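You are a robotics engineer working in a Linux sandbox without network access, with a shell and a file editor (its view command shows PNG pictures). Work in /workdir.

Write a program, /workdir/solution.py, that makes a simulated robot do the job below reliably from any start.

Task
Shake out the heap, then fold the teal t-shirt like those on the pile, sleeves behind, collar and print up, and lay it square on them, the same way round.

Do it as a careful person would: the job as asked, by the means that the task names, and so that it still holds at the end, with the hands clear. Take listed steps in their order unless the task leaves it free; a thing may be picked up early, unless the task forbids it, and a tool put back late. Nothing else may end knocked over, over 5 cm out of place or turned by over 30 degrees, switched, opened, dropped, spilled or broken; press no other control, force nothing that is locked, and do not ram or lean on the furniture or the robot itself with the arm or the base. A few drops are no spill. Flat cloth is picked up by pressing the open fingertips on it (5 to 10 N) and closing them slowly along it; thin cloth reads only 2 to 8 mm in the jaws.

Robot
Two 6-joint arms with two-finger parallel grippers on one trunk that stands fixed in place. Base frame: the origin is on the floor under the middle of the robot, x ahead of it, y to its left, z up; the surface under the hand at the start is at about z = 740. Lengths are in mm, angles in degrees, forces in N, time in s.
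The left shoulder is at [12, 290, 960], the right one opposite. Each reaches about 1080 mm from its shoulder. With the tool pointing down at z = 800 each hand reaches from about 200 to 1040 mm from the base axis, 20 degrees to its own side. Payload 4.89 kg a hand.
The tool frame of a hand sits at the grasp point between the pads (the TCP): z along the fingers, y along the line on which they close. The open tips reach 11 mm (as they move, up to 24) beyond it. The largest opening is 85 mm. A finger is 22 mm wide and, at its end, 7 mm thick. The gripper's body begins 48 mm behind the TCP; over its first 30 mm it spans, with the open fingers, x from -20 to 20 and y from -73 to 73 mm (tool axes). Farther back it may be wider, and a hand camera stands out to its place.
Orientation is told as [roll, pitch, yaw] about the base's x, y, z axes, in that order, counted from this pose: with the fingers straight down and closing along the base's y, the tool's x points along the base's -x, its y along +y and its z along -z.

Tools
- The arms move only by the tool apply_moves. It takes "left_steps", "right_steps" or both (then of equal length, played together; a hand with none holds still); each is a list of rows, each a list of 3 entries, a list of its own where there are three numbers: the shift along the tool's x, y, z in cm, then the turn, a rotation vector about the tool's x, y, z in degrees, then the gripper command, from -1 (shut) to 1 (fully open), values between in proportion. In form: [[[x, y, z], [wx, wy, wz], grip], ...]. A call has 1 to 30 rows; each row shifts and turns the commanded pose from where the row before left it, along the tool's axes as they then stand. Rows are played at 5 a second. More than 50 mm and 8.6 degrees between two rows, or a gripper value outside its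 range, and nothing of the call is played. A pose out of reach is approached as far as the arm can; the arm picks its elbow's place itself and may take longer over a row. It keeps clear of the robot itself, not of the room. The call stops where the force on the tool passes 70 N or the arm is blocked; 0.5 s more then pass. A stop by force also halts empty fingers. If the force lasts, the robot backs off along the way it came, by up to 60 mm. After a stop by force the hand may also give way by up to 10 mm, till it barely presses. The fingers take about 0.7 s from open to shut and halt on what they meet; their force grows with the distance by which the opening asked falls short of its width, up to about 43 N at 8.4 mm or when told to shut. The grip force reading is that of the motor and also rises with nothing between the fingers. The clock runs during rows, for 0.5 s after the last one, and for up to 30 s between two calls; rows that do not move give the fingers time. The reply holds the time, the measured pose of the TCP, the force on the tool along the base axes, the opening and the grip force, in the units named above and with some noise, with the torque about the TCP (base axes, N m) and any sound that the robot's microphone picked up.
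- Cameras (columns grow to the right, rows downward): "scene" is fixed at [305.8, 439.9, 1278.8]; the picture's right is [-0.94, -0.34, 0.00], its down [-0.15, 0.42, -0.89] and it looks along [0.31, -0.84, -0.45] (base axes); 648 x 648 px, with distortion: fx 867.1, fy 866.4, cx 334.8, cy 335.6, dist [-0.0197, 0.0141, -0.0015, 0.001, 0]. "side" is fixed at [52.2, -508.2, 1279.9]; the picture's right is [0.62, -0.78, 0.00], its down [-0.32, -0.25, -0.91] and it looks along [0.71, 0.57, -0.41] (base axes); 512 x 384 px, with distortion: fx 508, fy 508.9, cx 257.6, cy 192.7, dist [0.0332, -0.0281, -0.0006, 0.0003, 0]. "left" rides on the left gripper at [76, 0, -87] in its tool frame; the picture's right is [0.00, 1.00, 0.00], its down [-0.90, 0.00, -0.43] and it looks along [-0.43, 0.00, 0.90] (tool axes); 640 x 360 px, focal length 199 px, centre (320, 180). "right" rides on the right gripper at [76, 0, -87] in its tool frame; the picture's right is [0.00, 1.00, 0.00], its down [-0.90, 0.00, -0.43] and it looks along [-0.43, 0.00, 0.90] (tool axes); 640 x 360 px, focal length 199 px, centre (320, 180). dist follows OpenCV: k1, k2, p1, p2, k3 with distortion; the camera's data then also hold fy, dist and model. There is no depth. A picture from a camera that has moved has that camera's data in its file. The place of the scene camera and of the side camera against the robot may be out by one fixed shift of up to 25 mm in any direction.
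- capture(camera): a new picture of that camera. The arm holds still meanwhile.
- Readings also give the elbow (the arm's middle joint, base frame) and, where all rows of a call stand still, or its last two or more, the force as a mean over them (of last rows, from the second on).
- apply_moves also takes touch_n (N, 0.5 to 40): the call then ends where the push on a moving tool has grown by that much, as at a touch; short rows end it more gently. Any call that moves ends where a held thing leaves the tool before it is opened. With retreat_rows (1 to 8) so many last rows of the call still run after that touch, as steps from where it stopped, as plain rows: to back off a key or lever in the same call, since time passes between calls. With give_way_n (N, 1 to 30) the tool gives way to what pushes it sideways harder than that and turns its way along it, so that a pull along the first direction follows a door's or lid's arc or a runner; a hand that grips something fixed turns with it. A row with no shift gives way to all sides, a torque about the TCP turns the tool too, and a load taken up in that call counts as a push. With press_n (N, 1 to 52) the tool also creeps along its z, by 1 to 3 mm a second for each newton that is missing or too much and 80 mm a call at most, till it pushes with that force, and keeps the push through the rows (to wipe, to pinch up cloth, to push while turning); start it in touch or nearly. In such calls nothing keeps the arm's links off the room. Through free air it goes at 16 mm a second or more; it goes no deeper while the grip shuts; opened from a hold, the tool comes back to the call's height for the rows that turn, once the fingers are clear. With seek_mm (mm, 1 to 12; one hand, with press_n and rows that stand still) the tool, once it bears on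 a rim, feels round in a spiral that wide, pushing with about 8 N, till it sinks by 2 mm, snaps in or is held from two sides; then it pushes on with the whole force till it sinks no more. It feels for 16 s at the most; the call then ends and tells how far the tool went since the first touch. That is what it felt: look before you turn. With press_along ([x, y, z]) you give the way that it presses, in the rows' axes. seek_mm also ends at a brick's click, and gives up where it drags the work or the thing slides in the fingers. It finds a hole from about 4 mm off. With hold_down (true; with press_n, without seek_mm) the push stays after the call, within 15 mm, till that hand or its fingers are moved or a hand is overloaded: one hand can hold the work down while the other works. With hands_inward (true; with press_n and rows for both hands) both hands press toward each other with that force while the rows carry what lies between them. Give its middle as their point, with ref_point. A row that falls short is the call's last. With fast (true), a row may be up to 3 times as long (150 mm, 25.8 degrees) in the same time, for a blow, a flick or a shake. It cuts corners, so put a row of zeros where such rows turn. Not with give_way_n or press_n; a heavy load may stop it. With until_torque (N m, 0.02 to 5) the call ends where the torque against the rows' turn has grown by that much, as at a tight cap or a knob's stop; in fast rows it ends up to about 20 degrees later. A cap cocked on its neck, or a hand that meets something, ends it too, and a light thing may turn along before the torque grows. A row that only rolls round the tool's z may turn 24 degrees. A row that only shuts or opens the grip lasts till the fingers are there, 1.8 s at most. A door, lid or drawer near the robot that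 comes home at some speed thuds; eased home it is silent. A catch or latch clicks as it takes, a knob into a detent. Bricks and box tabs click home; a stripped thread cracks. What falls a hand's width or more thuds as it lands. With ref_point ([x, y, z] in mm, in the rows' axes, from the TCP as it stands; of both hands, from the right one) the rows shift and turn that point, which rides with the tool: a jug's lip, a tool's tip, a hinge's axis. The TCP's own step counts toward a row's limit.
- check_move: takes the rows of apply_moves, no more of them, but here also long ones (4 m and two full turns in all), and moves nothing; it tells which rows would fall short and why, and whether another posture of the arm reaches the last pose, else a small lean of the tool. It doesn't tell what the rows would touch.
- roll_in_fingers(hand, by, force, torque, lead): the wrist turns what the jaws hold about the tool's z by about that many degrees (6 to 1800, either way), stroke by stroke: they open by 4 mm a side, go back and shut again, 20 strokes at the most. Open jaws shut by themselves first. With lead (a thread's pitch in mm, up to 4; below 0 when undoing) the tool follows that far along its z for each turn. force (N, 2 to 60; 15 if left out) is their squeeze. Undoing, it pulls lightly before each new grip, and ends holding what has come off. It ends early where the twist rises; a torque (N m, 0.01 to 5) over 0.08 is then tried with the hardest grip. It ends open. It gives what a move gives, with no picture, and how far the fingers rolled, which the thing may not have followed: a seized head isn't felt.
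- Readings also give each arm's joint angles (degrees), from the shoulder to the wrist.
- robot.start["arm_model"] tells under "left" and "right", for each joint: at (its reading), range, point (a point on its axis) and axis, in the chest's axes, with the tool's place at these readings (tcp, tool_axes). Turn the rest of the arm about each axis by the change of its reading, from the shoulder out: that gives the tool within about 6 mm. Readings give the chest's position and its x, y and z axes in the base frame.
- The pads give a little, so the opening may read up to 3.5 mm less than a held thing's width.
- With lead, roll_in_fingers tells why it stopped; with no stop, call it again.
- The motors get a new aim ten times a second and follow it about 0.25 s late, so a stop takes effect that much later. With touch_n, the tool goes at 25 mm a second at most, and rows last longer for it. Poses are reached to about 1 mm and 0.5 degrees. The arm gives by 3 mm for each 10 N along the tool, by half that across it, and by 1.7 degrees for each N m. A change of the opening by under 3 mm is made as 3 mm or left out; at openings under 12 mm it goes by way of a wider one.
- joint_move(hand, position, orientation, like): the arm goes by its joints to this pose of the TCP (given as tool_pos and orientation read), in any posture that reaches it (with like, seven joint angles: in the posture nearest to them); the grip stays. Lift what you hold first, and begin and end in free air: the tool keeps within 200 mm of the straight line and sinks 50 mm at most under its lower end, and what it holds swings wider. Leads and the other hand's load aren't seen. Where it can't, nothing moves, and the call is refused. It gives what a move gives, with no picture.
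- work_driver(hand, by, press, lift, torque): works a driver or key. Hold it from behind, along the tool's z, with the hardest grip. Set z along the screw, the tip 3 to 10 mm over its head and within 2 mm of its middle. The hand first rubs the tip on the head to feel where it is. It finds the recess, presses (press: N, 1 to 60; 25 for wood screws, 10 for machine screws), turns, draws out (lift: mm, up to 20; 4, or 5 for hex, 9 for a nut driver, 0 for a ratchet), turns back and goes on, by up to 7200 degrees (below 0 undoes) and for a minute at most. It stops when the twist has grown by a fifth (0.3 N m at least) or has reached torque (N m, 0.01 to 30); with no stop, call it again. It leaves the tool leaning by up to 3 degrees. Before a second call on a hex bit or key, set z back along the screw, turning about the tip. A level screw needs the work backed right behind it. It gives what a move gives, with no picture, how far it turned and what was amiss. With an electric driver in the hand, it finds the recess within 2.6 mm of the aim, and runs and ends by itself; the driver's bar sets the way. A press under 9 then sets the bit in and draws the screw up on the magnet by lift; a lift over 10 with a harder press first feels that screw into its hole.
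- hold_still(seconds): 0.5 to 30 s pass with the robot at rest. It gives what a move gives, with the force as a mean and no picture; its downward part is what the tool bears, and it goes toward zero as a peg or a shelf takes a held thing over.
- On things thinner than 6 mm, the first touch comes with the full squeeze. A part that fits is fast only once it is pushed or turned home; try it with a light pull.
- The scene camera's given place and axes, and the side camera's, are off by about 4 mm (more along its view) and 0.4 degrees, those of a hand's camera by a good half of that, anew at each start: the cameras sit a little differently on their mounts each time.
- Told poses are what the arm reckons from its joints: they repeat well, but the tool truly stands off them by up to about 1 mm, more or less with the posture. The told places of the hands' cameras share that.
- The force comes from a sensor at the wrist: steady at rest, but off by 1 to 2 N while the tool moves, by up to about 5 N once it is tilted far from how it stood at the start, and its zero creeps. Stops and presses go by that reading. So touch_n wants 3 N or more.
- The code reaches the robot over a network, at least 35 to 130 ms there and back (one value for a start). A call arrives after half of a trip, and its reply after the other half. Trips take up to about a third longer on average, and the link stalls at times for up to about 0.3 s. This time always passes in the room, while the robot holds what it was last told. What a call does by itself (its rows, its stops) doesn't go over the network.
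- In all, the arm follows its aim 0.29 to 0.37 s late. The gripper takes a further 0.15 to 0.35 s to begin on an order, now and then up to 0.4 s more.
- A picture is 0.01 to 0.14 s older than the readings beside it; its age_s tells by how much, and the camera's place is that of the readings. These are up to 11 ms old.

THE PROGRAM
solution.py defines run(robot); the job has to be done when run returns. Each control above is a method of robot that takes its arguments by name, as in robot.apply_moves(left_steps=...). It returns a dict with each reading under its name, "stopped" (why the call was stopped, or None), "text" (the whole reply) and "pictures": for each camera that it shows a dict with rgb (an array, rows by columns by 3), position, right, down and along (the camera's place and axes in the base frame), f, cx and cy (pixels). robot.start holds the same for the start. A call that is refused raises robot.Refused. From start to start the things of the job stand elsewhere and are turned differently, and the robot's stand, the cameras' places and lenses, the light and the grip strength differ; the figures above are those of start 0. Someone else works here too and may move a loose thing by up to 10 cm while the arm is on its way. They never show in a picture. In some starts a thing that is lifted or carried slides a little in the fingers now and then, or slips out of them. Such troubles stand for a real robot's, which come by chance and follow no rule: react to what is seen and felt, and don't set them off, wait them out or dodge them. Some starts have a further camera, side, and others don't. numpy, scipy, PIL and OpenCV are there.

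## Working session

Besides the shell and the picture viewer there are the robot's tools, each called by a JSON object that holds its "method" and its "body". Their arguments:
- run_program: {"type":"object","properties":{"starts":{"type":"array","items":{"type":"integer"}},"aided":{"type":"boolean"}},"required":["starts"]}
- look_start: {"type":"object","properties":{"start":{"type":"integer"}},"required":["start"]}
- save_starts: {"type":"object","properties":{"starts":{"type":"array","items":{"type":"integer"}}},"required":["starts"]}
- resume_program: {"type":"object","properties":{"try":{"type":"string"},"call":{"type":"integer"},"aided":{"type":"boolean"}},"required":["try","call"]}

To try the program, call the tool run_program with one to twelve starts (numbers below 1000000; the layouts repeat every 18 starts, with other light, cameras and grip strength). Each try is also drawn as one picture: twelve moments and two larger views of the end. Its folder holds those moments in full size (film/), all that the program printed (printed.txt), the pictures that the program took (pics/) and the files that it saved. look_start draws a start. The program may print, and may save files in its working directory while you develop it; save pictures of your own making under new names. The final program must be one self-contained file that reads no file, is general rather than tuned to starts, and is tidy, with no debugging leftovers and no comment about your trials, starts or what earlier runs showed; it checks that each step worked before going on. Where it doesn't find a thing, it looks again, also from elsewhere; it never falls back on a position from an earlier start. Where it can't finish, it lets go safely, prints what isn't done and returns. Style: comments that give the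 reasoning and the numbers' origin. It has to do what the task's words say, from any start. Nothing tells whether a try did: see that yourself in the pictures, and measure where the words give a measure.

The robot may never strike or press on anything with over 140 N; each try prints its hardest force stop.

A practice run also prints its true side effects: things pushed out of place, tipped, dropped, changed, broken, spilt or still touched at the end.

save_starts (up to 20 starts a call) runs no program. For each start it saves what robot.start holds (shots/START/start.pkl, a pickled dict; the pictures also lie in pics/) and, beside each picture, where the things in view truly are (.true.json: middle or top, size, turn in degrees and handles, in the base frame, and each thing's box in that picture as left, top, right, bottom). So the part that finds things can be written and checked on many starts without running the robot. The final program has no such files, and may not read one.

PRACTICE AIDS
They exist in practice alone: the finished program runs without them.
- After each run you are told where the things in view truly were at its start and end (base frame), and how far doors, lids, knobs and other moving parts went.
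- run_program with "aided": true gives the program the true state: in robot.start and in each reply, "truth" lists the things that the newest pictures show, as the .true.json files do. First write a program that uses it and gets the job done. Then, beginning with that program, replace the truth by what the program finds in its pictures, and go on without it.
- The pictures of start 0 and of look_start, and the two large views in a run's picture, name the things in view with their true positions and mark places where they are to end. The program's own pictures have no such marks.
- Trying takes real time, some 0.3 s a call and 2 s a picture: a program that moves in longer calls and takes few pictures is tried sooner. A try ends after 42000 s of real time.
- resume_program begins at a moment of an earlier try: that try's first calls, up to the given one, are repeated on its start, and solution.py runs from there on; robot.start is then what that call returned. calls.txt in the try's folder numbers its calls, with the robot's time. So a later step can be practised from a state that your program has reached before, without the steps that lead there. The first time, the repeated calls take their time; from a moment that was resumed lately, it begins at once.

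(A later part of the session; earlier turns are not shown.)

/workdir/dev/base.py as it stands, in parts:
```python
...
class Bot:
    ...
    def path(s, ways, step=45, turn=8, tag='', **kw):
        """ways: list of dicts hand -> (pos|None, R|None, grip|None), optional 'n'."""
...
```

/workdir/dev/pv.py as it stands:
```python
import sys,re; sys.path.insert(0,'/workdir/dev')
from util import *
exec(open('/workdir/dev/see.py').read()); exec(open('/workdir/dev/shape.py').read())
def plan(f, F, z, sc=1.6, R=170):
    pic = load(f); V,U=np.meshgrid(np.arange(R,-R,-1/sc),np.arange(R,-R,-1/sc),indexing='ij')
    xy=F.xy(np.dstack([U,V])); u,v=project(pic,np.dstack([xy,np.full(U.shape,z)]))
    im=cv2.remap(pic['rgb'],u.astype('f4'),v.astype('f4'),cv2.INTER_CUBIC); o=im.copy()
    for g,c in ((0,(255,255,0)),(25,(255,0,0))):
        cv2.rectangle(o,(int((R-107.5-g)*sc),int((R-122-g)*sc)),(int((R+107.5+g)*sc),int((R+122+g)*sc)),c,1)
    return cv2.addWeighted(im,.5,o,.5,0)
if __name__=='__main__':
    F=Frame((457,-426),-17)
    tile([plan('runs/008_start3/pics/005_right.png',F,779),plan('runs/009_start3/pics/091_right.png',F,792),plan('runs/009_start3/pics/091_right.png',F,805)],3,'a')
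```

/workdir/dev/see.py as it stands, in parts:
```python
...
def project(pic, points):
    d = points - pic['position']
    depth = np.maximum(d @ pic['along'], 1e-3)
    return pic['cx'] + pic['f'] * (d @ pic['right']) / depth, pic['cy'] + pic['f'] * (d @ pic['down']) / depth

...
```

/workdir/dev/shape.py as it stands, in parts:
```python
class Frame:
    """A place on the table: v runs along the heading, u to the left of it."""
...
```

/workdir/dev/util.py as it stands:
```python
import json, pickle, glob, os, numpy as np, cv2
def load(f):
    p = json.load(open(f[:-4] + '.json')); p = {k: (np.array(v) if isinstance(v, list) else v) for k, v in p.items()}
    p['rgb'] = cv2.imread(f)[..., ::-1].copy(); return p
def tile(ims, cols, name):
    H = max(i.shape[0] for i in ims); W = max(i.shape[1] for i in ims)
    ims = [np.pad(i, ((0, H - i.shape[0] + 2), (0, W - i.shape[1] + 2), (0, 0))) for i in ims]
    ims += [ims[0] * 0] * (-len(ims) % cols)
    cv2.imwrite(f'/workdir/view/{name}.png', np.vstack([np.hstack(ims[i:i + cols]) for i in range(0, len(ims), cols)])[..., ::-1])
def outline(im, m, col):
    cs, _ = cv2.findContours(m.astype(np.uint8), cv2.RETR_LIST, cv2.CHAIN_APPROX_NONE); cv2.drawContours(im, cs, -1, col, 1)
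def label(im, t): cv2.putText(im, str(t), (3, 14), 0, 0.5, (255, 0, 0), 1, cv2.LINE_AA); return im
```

View /workdir/view/a.png

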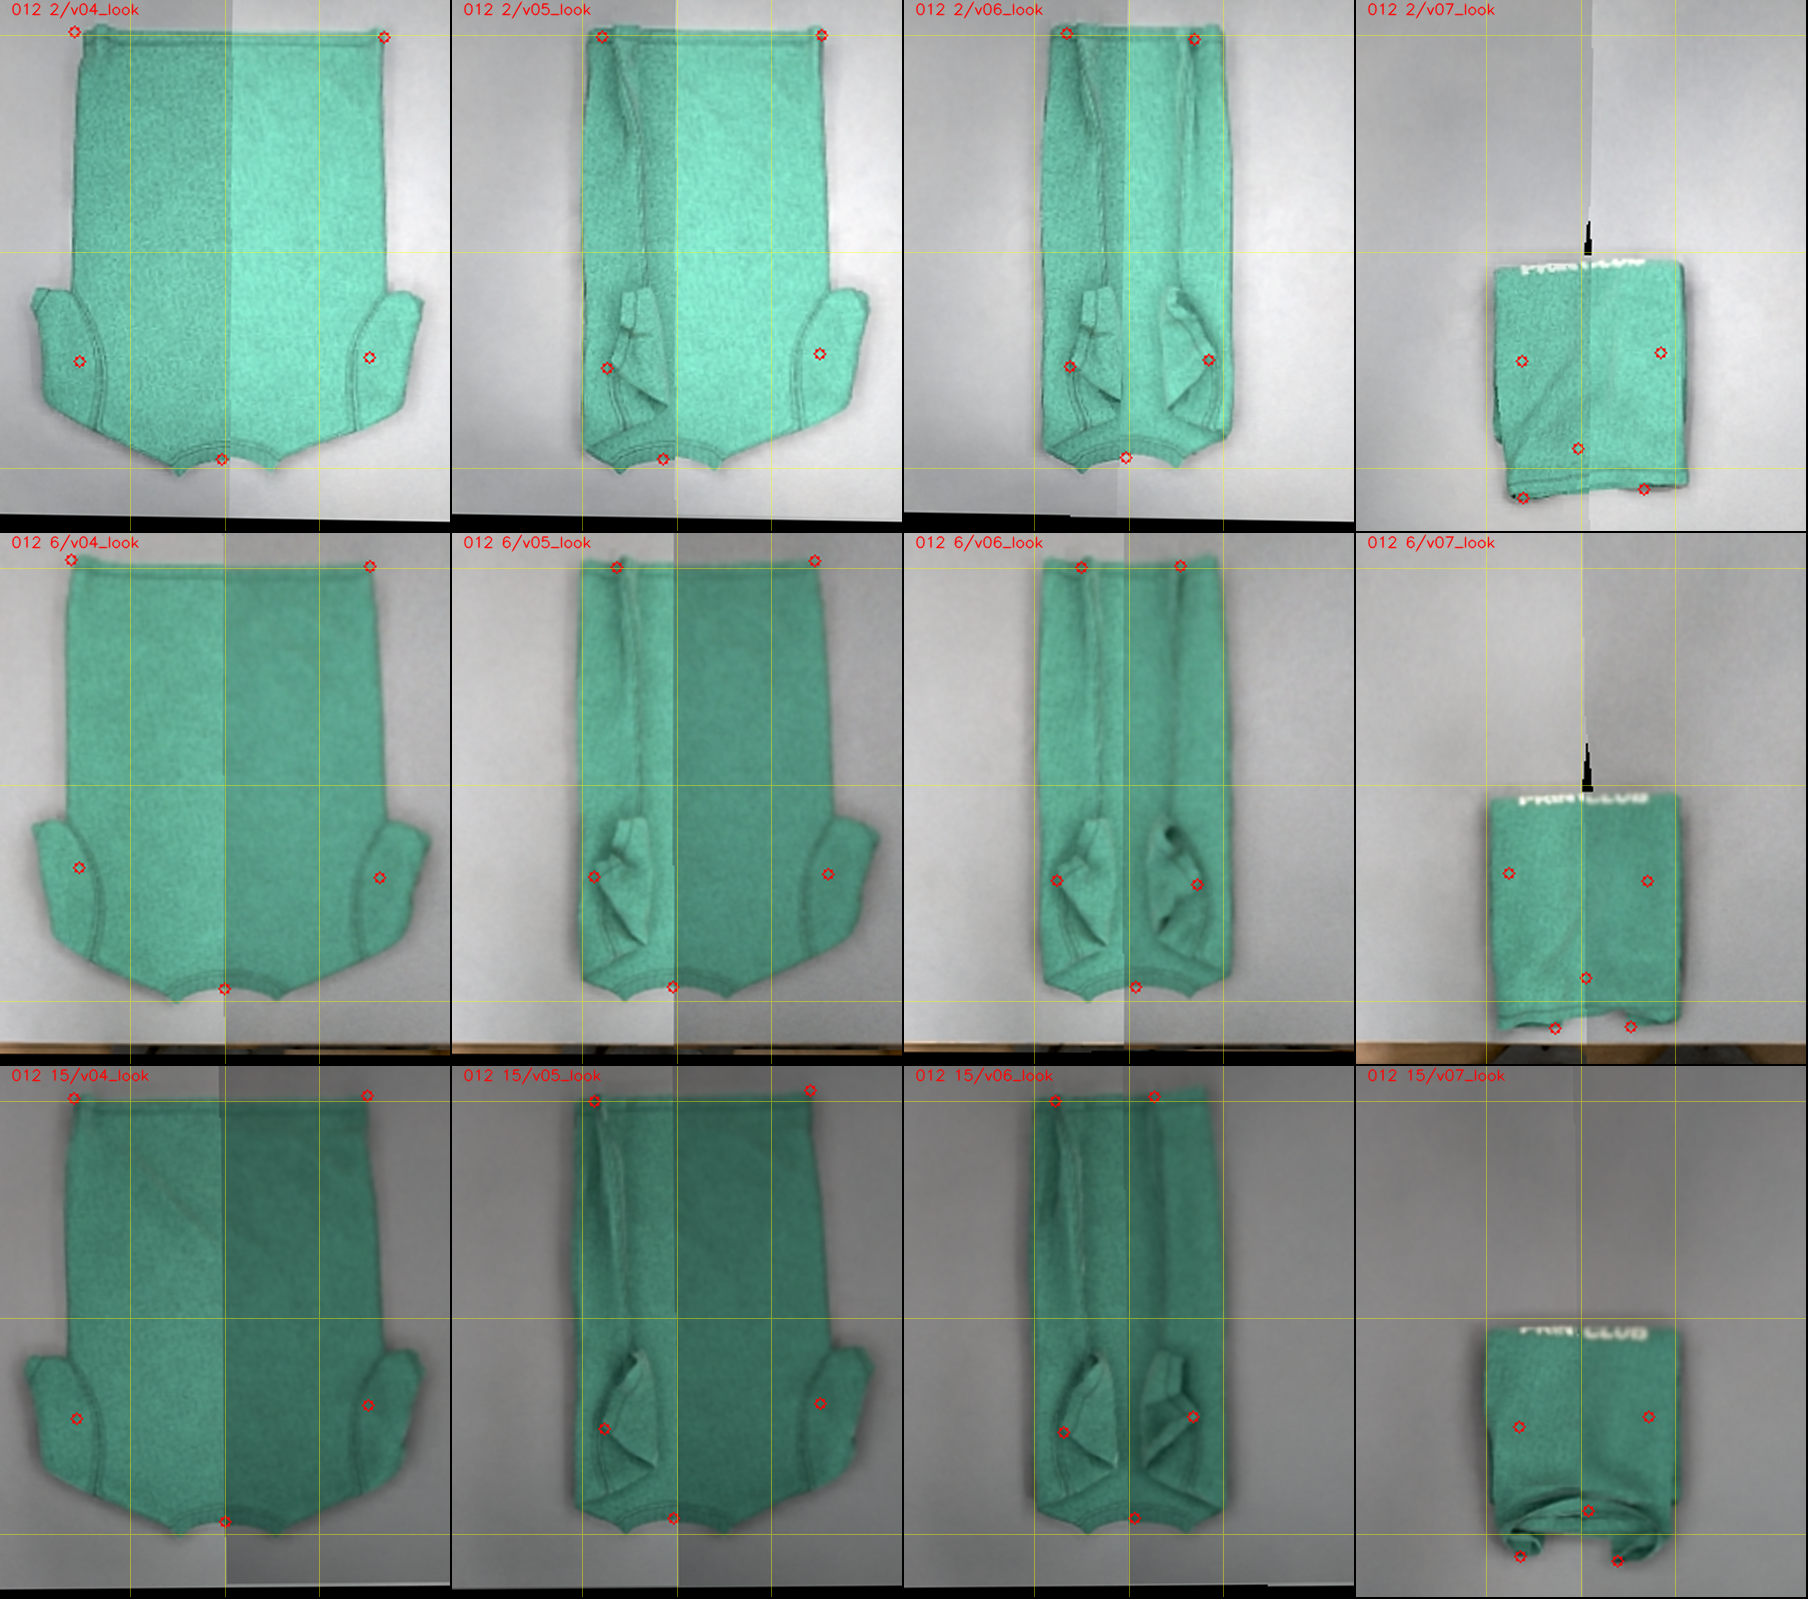

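```bash
cd /workdir; cat > dev/ev.py <<'E'
import sys,re; sys.path.insert(0,'/workdir/dev')
from pv import *
# usage: ev.py cols rundirs...   pile before | end (plan) | scene
ims=[]
for d in sys.argv[2:]:
    log=open(d+'/log.txt').read(); m=re.findall(r"^pile \[\s*(\S+)\s+(\S+)\s*\] (\S+) \S+ truth (\[.*?\]|None) (\S+)",log,re.M)
    if not m: continue
    m=m[-1]
    F=Frame(eval(m[3])[:2],float(m[4])+90) if m[3]!='None' else Frame([float(m[0]),float(m[1])],float(m[2])+1)
    r=sorted(glob.glob(d+'/pics/*_right.png')); sc=sorted(glob.glob(d+'/pics/*_scene.png'))
    ims.append(label(plan(r[-1],F,795,1.3),d[5:]))
    if int(sys.argv[1])%2==0:
        p=load(sc[-1]); u,v=project(p,np.r_[F.origin,790][None]); 
        M=np.array([[1.7,0,221-1.7*u[0]],[0,1.7,221-1.7*v[0]]]); ims.append(cv2.warpAffine(p['rgb'],M,(442,442),flags=cv2.INTER_CUBIC))
tile(ims,int(sys.argv[1]),'a')
E
python3 dev/ev.py 4 runs/012_start{2,6,15}; for n in 2 6 15; do sed -n '/^side -1.*\[\] L/,$p' runs/012_start$n/log.txt | cut -c1-230; done
```

```text
side -1 edges {'sleeve': -113, 'hem': -103} lines {'hem': -93, 'sleeve': -108} [] L[95, 95, 94, 96, 93, 88] R[-113, -113, -112, -114, -109, -104] ends[[13, -2, 17, 5, 22], [489, 493, 488, 487, 488]] top 781.0 neck [ 3. 12.]
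  [ 2442] t=123.8   | l [854, 81, 746] [0, 0, -89] F[0.0, -0.1, 1.1] o40.5 | r [857, -69, 748] [0, 0, 92] F[0.0, 0.4, 0.3] o39.9
        truth [[[865, 83, 752], [856, -54, 763], [509, -82, 757], [498, 73, 753]], [398, 8, 742]] 781.0
  [ 2523] t=127.5 {'press_n': 7.0}  | l [854, 80, 746] [0, 0, -89] F[-1.5, 0.3, 7.7] o8.4 | r [858, -69, 744] [0, 0, 91] F[0.6, 1.6, 6.7] o3.6
        truth [[[854, 83, 770], [855, -54, 766], [520, -83, 757], [510, 72, 753]], [410, 8, 742]] 781.0
  [ 2618] t=131.0   | l [393, 72, 762] [30, 0, -89] F[-1.7, 0.5, 0.6] o7.5 | r [395, -80, 763] [-30, 0, 91] F[0.5, 0.7, -0.1] o3.6
        truth [[[379, 74, 784], [377, -67, 767], [517, -82, 754], [505, 72, 750]], [409, 8, 742]] 787.0
  [ 2664] t=133.2   | l [354, 70, 829] [30, 0, -89] F[-1.5, 0.7, -0.4] o30.3 | r [357, -82, 829] [-30, 0, 91] F[0.9, 0.8, -0.4] o30.3
        truth [[[351, 69, 742], [365, -66, 742], [517, -82, 753], [505, 71, 750]], [409, 8, 742]] 776.0
  [ 2670] t=135.0   | l [478, 301, 1121] [0, 0, 0] F[-0.1, -0.3, 0.2] o85.2 | r [452, -446, 1080] [0, 5, 0] F[-0.4, 0.3, 0.1] o85.2
        truth [[[351, 69, 742], [365, -66, 742], [517, -82, 753], [505, 71, 750]], [409, 8, 742]] 776.0
  pic right t=135.0 [[[351, 69, 742], [365, -66, 742], [517, -82, 753], [505, 71, 750]], [409, 8, 742]] 0.31 776.0
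pile [ 476. -446.] 12.6 0.88 truth [474.0, -446.0, 771.0] -76.0 middle 0
  [ 2672] t=137.4   | l [472, 138, 1049] [0, 5, 0] F[0.2, -0.2, 0.4] o85.2 | r [472, -143, 1052] [0, 5, 0] F[0.0, 0.2, 0.2] o85.2
        truth [[[351, 69, 742], [365, -66, 742], [517, -82, 753], [505, 71, 750]], [409, 8, 742]] 776.0
  pic left t=137.4 [[[351, 69, 742], [365, -66, 742], [517, -82, 753], [505, 71, 750]], [409, 8, 742]] 0.31 776.0
  pic right t=137.4 [[[351, 69, 742], [365, -66, 742], [517, -82, 753], [505, 71, 750]], [409, 8, 742]] 0.31 776.0
packet L[106, 104, 103, None, None, None] R[-104, -106, -105, None, None, None] ends[[-33, -32, -27, -20, -20], [221, 218, 221, 224, 228]] top 776.0 neck [13. 23.]
  [ 2703] t=141.0   | l [599, 73, 755] [0, 0, -89] F[-0.3, -0.3, 1.0] o44.1 | r [613, -77, 754] [0, 0, 91] F[0.2, 0.2, 0.6] o44.7
        truth [[[351, 69, 742], [365, -66, 742], [517, -82, 753], [505, 71, 750]], [409, 8, 742]] 771.0
  [ 2774] t=143.5 {'press_n': 7.0}  | l [598, 73, 752] [0, 0, -89] F[-1.2, 0.1, 6.2] o6.9 | r [613, -76, 749] [0, 0, 91] F[0.3, 0.9, 5.6] o5.1
        truth [[[368, 71, 742], [379, -68, 742], [525, -83, 750], [511, 70, 749]], [416, 5, 742]] 771.0
  [ 2822] t=145.4   | l [477, 69, 1045] [0, 0, -93] F[-0.1, -0.3, -0.4] o6.3 | r [479, -79, 1045] [0, 0, 87] F[-0.3, 0.1, -0.3] o5.1
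        truth [[[436, 81, 811], [427, -91, 815], [460, -74, 926], [463, 71, 932]], [465, 16, 834]] 1062.0
  [ 2878] t=148.5   | l [589, -342, 1026] [4, -16, -82] F[-1.1, 0.1, 0.1] o6.3 | r [624, -487, 1025] [0, 0, 99] F[0.0, 0.5, -0.8] o5.1
        truth [[[583, -362, 790], [612, -507, 791], [613, -484, 904], [583, -357, 910]], [638, -389, 819]] 1046.0
lean 25
  pic right t=148.5 [[[582, -361, 790], [612, -508, 791], [613, -484, 904], [582, -357, 911]], [638, -389, 818]] 0.08 1046.0
  pic scene t=148.5 [[[584, -361, 790], [612, -507, 791], [614, -484, 904], [583, -357, 910]], [640, -389, 819]] 0.08 1046.0
  [ 2918] t=150.6   | l [417, -385, 848] [26, -19, -85] F[-1.6, 0.7, 0.5] o6.0 | r [439, -533, 834] [-25, -2, 100] F[0.7, 1.0, 0.4] o4.8
     SHORT left 50
     SHORT right 36
        truth [[[583, -349, 773], [621, -513, 770], [534, -506, 795], [501, -379, 796]], [608, -400, 773]] 866.0
  [ 2938] t=151.9   | l [419, -384, 906] [26, -19, -85] F[-1.5, 0.5, 0.1] o30.0 | r [439, -533, 894] [-25, -2, 99] F[0.5, 0.3, -0.3] o30.0
        truth [[[584, -347, 773], [621, -513, 770], [534, -506, 795], [500, -379, 796]], [607, -399, 774]] 824.0
  [ 2945] t=153.1   | l [479, -235, 951] [28, -20, -86] F[-2.0, 0.7, 0.4] o30.0 | r [499, -533, 950] [-25, -2, 100] F[0.3, 0.0, -0.5] o30.0
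        truth [[[584, -347, 773], [621, -513, 770], [534, -506, 795], [500, -379, 796]], [607, -399, 774]] 824.0
  [ 2946] t=155.8   | l [477, 299, 1123] [0, 0, 0] F[-0.4, -0.1, 0.2] o85.2 | r [450, -447, 1079] [0, 5, 0] F[-0.3, 0.5, -0.2] o85.2
        truth [[[584, -347, 773], [621, -513, 770], [534, -506, 795], [500, -379, 796]], [607, -399, 774]] 824.0
  pic right t=155.8 [[[584, -347, 773], [621, -513, 770], [534, -506, 795], [500, -379, 796]], [607, -399, 774]] 0.28 824.0
  pic scene t=155.8 [[[584, -347, 773], [621, -513, 770], [534, -506, 795], [500, -379, 796]], [607, -399, 774]] 0.28 824.0
end L[109, 102, 106, None, None, None] R[-101, -107, -116, None, None, None] ends[[14, 14, 10, 12, 11], [243, 245, 244, 254, 249]] top 824.0 neck [ 15. 259.] [array([10.,  8.])]
side -1 edges {'sleeve': -112, 'hem': -101} lines {'hem': -86, 'sleeve': -105} [] L[94, 98, 98, 100, 99, 95] R[-112, -112, -112, -110, -107, -101] ends[[16, 6, 18, 11, 15], [488, 486, 484, 485, 491]] top 783.0 neck [-8. 16.]
  [ 2134] t=114.2   | l [852, 188, 747] [0, 0, -89] F[0.4, 0.2, 0.7] o40.0 | r [855, 33, 749] [0, -6, 91] F[-0.4, 0.6, 0.8] o40.0
        truth [[[869, 166, 764], [870, 57, 758], [515, 37, 756], [521, 193, 756]], [402, 104, 742]] 783.0
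  [ 2303] t=120.3 {'press_n': 7.0}  | l [851, 187, 744] [0, 0, -89] F[-0.6, 0.4, 7.3] o6.0 | r [856, 34, 744] [0, -6, 91] F[-0.6, 0.3, 7.6] o5.2
        truth [[[878, 157, 757], [874, 61, 760], [526, 38, 756], [533, 193, 756]], [412, 107, 742]] 783.0
  [ 2392] t=123.9   | l [400, 178, 762] [30, 0, -88] F[1.4, -0.6, 0.5] o4.4 | r [402, 22, 763] [-30, -6, 93] F[-0.3, -0.1, 0.9] o4.7
        truth [[[414, 147, 783], [408, 50, 785], [520, 37, 750], [525, 192, 752]], [411, 106, 742]] 785.0
  [ 2434] t=126.0   | l [360, 179, 829] [30, 0, -89] F[1.2, -0.4, -0.1] o30.4 | r [362, 24, 830] [-30, -6, 93] F[-0.4, 0.0, 0.8] o29.6
        truth [[[356, 141, 742], [358, 56, 742], [521, 38, 751], [527, 192, 752]], [412, 106, 742]] 775.0
  [ 2450] t=127.8   | l [480, 305, 1121] [0, 0, 0] F[0.0, -0.5, 0.1] o85.3 | r [474, -296, 1079] [1, 5, 0] F[-0.9, 0.5, -0.5] o85.3
        truth [[[356, 141, 742], [358, 56, 742], [521, 38, 751], [527, 192, 752]], [412, 106, 742]] 775.0
  pic right t=127.8 [[[356, 141, 742], [358, 56, 742], [521, 38, 751], [527, 192, 752]], [412, 106, 742]] 0.3 775.0
pile [ 498. -295.] -0.9 0.85 truth [499.0, -291.0, 771.0] -90.0 middle 106
  [ 2453] t=130.3   | l [471, 244, 1050] [0, 5, 0] F[0.3, 0.0, 0.0] o85.3 | r [472, -37, 1050] [0, 5, 0] F[-0.6, 0.3, 0.1] o85.3
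        truth [[[356, 141, 742], [358, 56, 742], [521, 38, 751], [527, 192, 752]], [412, 106, 742]] 775.0
  pic left t=130.3 [[[356, 141, 742], [358, 56, 742], [521, 38, 751], [527, 192, 752]], [412, 106, 742]] 0.3 775.0
  pic right t=130.3 [[[356, 141, 742], [358, 56, 742], [521, 38, 751], [527, 192, 752]], [412, 106, 742]] 0.3 775.0
packet L[107, 108, 105, None, None, None] R[-103, -104, -103, None, None, None] ends[[-27, -25, -16, -27, -26], [223, 219, 220, 217, 226]] top 775.0 neck [ 4. 26.]
  [ 2488] t=134.0   | l [603, 182, 755] [0, 0, -89] F[-0.2, 0.0, 0.7] o44.5 | r [610, 32, 754] [0, 0, 91] F[-0.5, 0.5, 0.1] o44.5
        truth [[[356, 141, 742], [358, 56, 742], [521, 37, 750], [527, 192, 751]], [412, 106, 742]] 771.0
  [ 2577] t=136.6 {'press_n': 7.0}  | l [602, 181, 751] [0, 0, -89] F[-0.9, -0.2, 6.5] o6.0 | r [610, 33, 748] [0, 0, 91] F[-1.3, 0.5, 5.9] o6.8
        truth [[[372, 142, 742], [373, 50, 742], [531, 37, 752], [536, 191, 751]], [421, 102, 742]] 771.0
  [ 2640] t=138.7   | l [479, 181, 1046] [0, 0, -91] F[0.3, -0.2, -1.2] o6.0 | r [480, 32, 1046] [0, 0, 89] F[-0.4, 0.6, -0.7] o6.8
        truth [[[469, 191, 807], [465, 42, 805], [471, 35, 930], [478, 194, 944]], [506, 104, 837]] 1062.0
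  [ 2709] t=141.9   | l [634, -220, 1023] [0, -10, -92] F[-0.1, -0.1, -0.9] o6.0 | r [633, -369, 1023] [0, 0, 88] F[-0.6, 0.6, -0.2] o6.8
        truth [[[628, -228, 784], [628, -358, 783], [626, -364, 907], [633, -215, 918]], [671, -296, 818]] 1041.0
lean 25
  pic right t=141.9 [[[626, -228, 784], [628, -358, 783], [626, -364, 907], [632, -215, 918]], [669, -296, 818]] 0.08 1041.0
  pic scene t=141.9 [[[624, -228, 784], [628, -358, 783], [627, -364, 907], [632, -215, 918]], [669, -296, 817]] 0.08 1041.0
  [ 2771] t=144.2   | l [407, -221, 805] [27, -20, -97] F[1.9, -1.0, 0.2] o5.7 | r [425, -370, 819] [-23, 0, 88] F[-0.6, 0.7, 0.7] o6.5
     SHORT right 18
        truth [[[633, -224, 799], [633, -364, 791], [523, -363, 792], [512, -215, 794]], [617, -295, 813]] 834.0
  [ 2804] t=146.3   | l [406, -222, 865] [27, -20, -97] F[0.7, -0.2, -0.7] o49.9 | r [425, -369, 879] [-23, 0, 88] F[-0.6, 0.0, 0.6] o49.9
        truth [[[634, -224, 799], [634, -365, 791], [523, -364, 792], [512, -216, 794]], [617, -298, 810]] 818.0
  [ 2804] t=147.6   | l [466, -71, 949] [27, -20, -97] F[0.6, -0.5, -0.3] o49.9 | r [486, -369, 950] [-25, -1, 88] F[-0.5, -0.5, 0.7] o49.9
        truth [[[634, -224, 799], [634, -365, 791], [523, -364, 792], [512, -216, 794]], [617, -298, 810]] 818.0
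  [ 2806] t=149.3   | l [479, 305, 1120] [0, 0, 0] F[0.6, 0.2, 0.0] o84.8 | r [473, -295, 1080] [0, 5, 0] F[-0.3, 0.8, -0.6] o85.3
        truth [[[634, -224, 799], [634, -365, 791], [523, -364, 792], [512, -216, 794]], [617, -298, 810]] 818.0
  pic right t=149.3 [[[634, -224, 799], [634, -365, 791], [523, -364, 792], [512, -216, 794]], [617, -298, 810]] 0.29 818.0
  pic scene t=149.3 [[[634, -224, 799], [634, -365, 791], [523, -364, 792], [512, -216, 794]], [617, -298, 810]] 0.29 818.0
end L[97, 103, 112, None, None, None] R[-105, -107, -108, None, None, None] ends[[14, 26, 28, 27, 13], [246, 244, 240, 245, 241]] top 818.0 neck [ -4. 239.] [array([ -4., -29.])]
side -1 edges {'sleeve': -105, 'hem': -99} lines {'hem': -79, 'sleeve': -99} [] L[103, 105, 106, 111, 107, 106] R[-107, -105, -104, -103, -99, -90] ends[[18, 8, 15, 7, 15], [486, 484, 487, 493, 497]] top 782.0 neck [-6. 19.]
  [ 2525] t=129.5   | l [852, 102, 747] [0, 0, -89] F[0.2, 0.7, 0.7] o40.0 | r [857, -55, 745] [0, 0, 90] F[-0.1, 0.1, 0.8] o40.0
        truth [[[863, 98, 763], [872, -12, 758], [516, -52, 761], [501, 91, 755]], [404, 14, 742]] 781.0
  [ 2678] t=135.7 {'press_n': 7.0}  | l [852, 101, 746] [0, 0, -89] F[-0.9, -1.5, 7.1] o6.4 | r [857, -55, 743] [0, 0, 91] F[0.3, -0.6, 6.6] o4.8
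        truth [[[850, 97, 771], [876, -19, 754], [525, -54, 761], [511, 88, 755]], [412, 12, 742]] 783.0
  [ 2752] t=139.3   | l [398, 93, 763] [30, 0, -89] F[1.0, 1.7, -0.4] o4.0 | r [400, -61, 763] [-30, 0, 91] F[-0.1, -1.5, 0.8] o4.4
        truth [[[385, 89, 784], [409, -26, 784], [516, -55, 752], [506, 88, 751]], [411, 12, 742]] 784.0
  [ 2793] t=141.6   | l [358, 92, 829] [30, 0, -89] F[-0.7, 1.4, -1.3] o30.0 | r [360, -61, 829] [-30, 0, 91] F[-0.7, -1.4, 0.2] o29.6
        truth [[[362, 87, 742], [357, -21, 746], [517, -55, 753], [506, 88, 751]], [411, 12, 742]] 777.0
  [ 2801] t=143.4   | l [480, 300, 1120] [0, 0, 0] F[-0.7, 0.3, -0.4] o85.2 | r [393, -387, 1080] [0, 5, 0] F[0.1, 0.4, 0.0] o85.2
        truth [[[362, 87, 742], [357, -21, 746], [517, -55, 753], [506, 88, 751]], [411, 12, 742]] 777.0
  pic right t=143.4 [[[362, 87, 742], [357, -21, 746], [517, -55, 753], [506, 88, 751]], [411, 12, 742]] 0.29 777.0
pile [ 419. -388.] 0.1 0.87 truth [422.0, -386.0, 771.0] -89.0 middle 13
  [ 2803] t=146.1   | l [470, 158, 1050] [0, 6, 0] F[-1.3, -0.4, 0.2] o85.2 | r [471, -123, 1049] [-1, 5, 0] F[0.1, 0.3, -0.3] o85.2
        truth [[[362, 87, 742], [357, -21, 746], [517, -55, 753], [506, 88, 751]], [411, 12, 742]] 777.0
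  pic left t=146.1 [[[362, 87, 742], [357, -21, 746], [517, -55, 753], [506, 88, 751]], [411, 12, 742]] 0.29 777.0
  pic right t=146.1 [[[362, 87, 742], [357, -21, 746], [517, -55, 753], [506, 88, 751]], [411, 12, 742]] 0.29 777.0
look again
  [ 2806] t=148.5   | l [467, 157, 1110] [0, 5, 0] F[-0.4, 0.7, -1.0] o85.2 | r [468, -123, 1109] [0, 5, 0] F[-0.2, 0.1, -0.4] o85.2
        truth [[[362, 87, 742], [357, -21, 746], [517, -55, 753], [506, 88, 751]], [411, 12, 742]] 777.0
  pic left t=148.5 [[[362, 87, 742], [357, -21, 746], [517, -55, 753], [506, 88, 751]], [411, 12, 742]] 0.29 777.0
  pic right t=148.5 [[[362, 87, 742], [357, -21, 746], [517, -55, 753], [506, 88, 751]], [411, 12, 742]] 0.29 777.0
packet L[103, 106, 105, None, None, None] R[-107, -108, -107, None, None, None] ends[[-16, -19, -2, -28, -17], [230, 225, 221, 214, 225]] top 777.0 neck [-5. 25.]
  [ 2821] t=151.4   | l [610, 92, 755] [0, 0, -89] F[-1.0, -0.4, 1.1] o44.5 | r [596, -56, 755] [0, 0, 91] F[0.0, 0.0, 0.5] o43.9
        truth [[[362, 87, 742], [357, -21, 746], [517, -55, 752], [506, 88, 751]], [412, 12, 742]] 777.0
  [ 2900] t=155.3 {'press_n': 7.0}  | l [611, 93, 751] [0, 0, -89] F[-0.4, 0.8, 4.6] o3.6 | r [598, -55, 748] [0, 0, 91] F[1.1, -0.3, 6.3] o7.2
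        truth [[[376, 97, 742], [372, -20, 742], [528, -54, 755], [514, 91, 751]], [418, 18, 742]] 779.0
  [ 2934] t=157.3   | l [475, 90, 1046] [0, 0, -83] F[-0.7, 0.2, -0.6] o3.6 | r [477, -59, 1046] [0, 0, 97] F[0.2, 0.0, -0.4] o6.8
        truth [[[418, 129, 813], [442, -61, 817], [466, -49, 950], [447, 72, 913]], [458, 6, 836]] 1068.0
  [ 2972] t=160.5   | l [553, -311, 1026] [-1, -10, -83] F[-0.1, -0.7, 0.1] o3.2 | r [556, -460, 1024] [0, 0, 97] F[-0.1, 0.6, 0.0] o6.8
        truth [[[533, -258, 786], [547, -463, 793], [552, -449, 926], [533, -315, 883]], [556, -392, 812]] 1046.0
lean 25
  pic right t=160.5 [[[531, -254, 787], [547, -464, 793], [552, -449, 926], [533, -315, 883]], [557, -392, 812]] 0.09 1046.0
  pic scene t=160.5 [[[528, -254, 787], [547, -464, 793], [552, -449, 927], [534, -315, 883]], [558, -392, 812]] 0.09 1046.0
  [ 3009] t=163.1   | l [344, -316, 820] [24, -24, -88] F[1.4, 0.0, 0.4] o3.2 | r [328, -463, 805] [-6, -5, 97] F[1.0, 0.6, 0.7] o6.8
     SHORT left 19
        truth [[[514, -274, 758], [540, -484, 790], [418, -456, 791], [464, -325, 792]], [534, -410, 787]] 838.0
  [ 3026] t=164.5   | l [344, -316, 880] [24, -24, -88] F[0.4, 1.7, 1.0] o30.4 | r [329, -462, 865] [-6, -4, 97] F[-0.4, 0.0, -0.5] o29.6
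        truth [[[514, -274, 758], [540, -484, 789], [418, -456, 791], [464, -325, 792]], [535, -410, 786]] 819.0
  [ 3029] t=165.9   | l [403, -166, 950] [24, -24, -88] F[0.0, 1.0, 0.8] o30.4 | r [388, -463, 950] [-18, 0, 97] F[-0.6, -0.8, 0.0] o29.6
        truth [[[514, -274, 758], [540, -484, 789], [418, -456, 791], [464, -325, 792]], [535, -410, 786]] 819.0
  [ 3031] t=168.8   | l [479, 300, 1122] [0, 0, 0] F[-1.1, -0.1, 0.3] o85.2 | r [394, -388, 1080] [0, 5, 0] F[0.3, 0.0, -0.7] o85.2
        truth [[[514, -274, 758], [540, -484, 789], [418, -456, 791], [464, -325, 792]], [535, -410, 786]] 819.0
  pic right t=168.8 [[[514, -274, 758], [540, -484, 789], [418, -456, 791], [464, -325, 792]], [535, -410, 786]] 0.3 819.0
  pic scene t=168.8 [[[514, -274, 758], [540, -484, 789], [418, -456, 791], [464, -325, 792]], [535, -410, 786]] 0.3 819.0
end L[109, 123, 124, None, None, None] R[-103, -111, -114, None, None, None] ends[[15, 32, -1, 18, 2], [229, 228, 227, 226, 234]] top 819.0 neck [-24. 236.] [array([ -7., -27.])]
```

View /workdir/view/a.png

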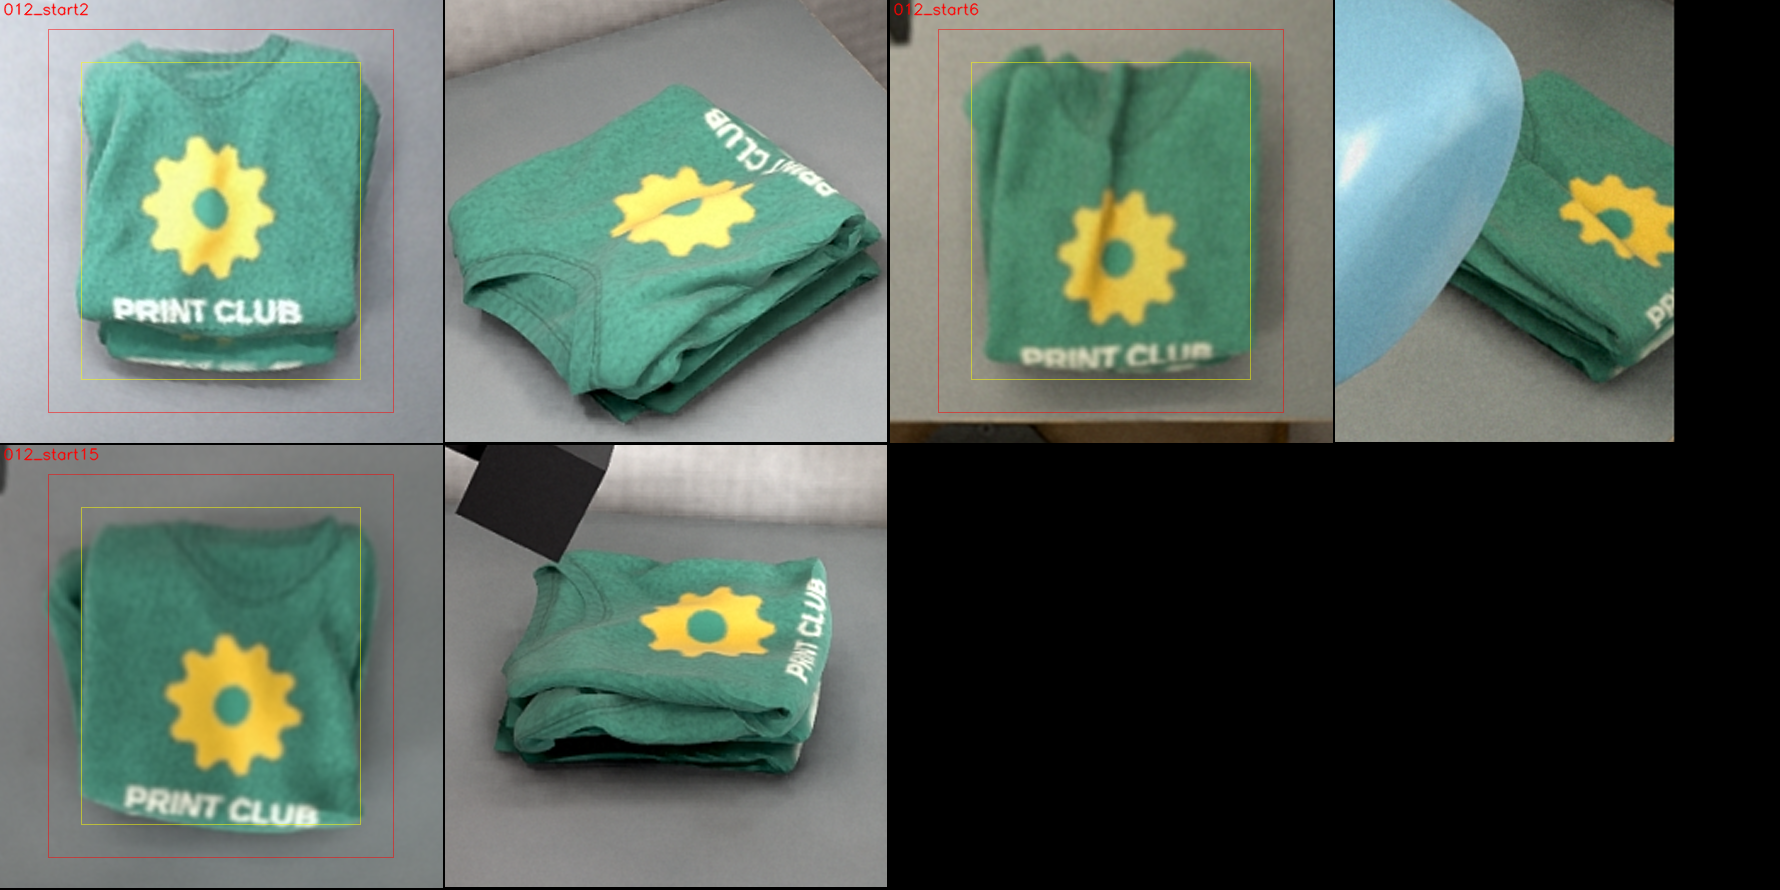

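```bash
cd /workdir; python3 - <<'E'
import sys; sys.path.insert(0,'dev')
from util import *
ims=[]
for n,a,b in ((2,'096','097'),(6,'094','095'),(15,'098','099')):
    ims.append(cv2.imread(f'runs/012_start{n}/pics/{b}_scene.png')[...,::-1])
for n,a,b in ((2,'096','097'),(6,'094','095'),(15,'098','099')):
    ims.append(cv2.imread(f'runs/012_start{n}/pics/{a}_right.png')[...,::-1])
tile(ims,3,'a')
E
ls runs/012_start6/film runs/012_start2/film; tail -32 runs/012_start2/calls.txt | cut -c1-150
```

```text
runs/012_start2/film:
00_0s.png
01_12s.png
02_34s.png
03_44s.png
04_59s.png
05_71s.png
06_83s.png
07_103s.png
08_115s.png
09_128s.png
10_149s.png
11_156s.png

runs/012_start6/film:
00_0s.png
01_12s.png
02_28s.png
03_47s.png
04_57s.png
05_70s.png
06_82s.png
07_92s.png
08_103s.png
09_128s.png
10_142s.png
11_150s.png
50 96.7 s apply_moves
51 102.8 s apply_moves
52 104.1 s apply_moves
53 106.1 s apply_moves
54 108.7 s apply_moves
55 114.8 s apply_moves
56 117.1 s apply_moves
57 119.4 s apply_moves
58 121.1 s apply_moves
59 121.2 s capture
60 121.3 s capture
61 123.8 s apply_moves
62 127.5 s apply_moves
63 131.0 s apply_moves
64 133.2 s apply_moves
65 135.0 s apply_moves
66 135.1 s capture
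67 137.4 s apply_moves
68 137.5 s capture
69 137.6 s capture
70 141.0 s apply_moves
71 143.5 s apply_moves
72 145.4 s apply_moves
73 148.5 s apply_moves
74 148.6 s capture
75 148.7 s capture
76 150.6 s apply_moves
77 151.9 s apply_moves
78 153.1 s apply_moves
79 155.8 s apply_moves
80 155.9 s capture
81 156.1 s capture
```

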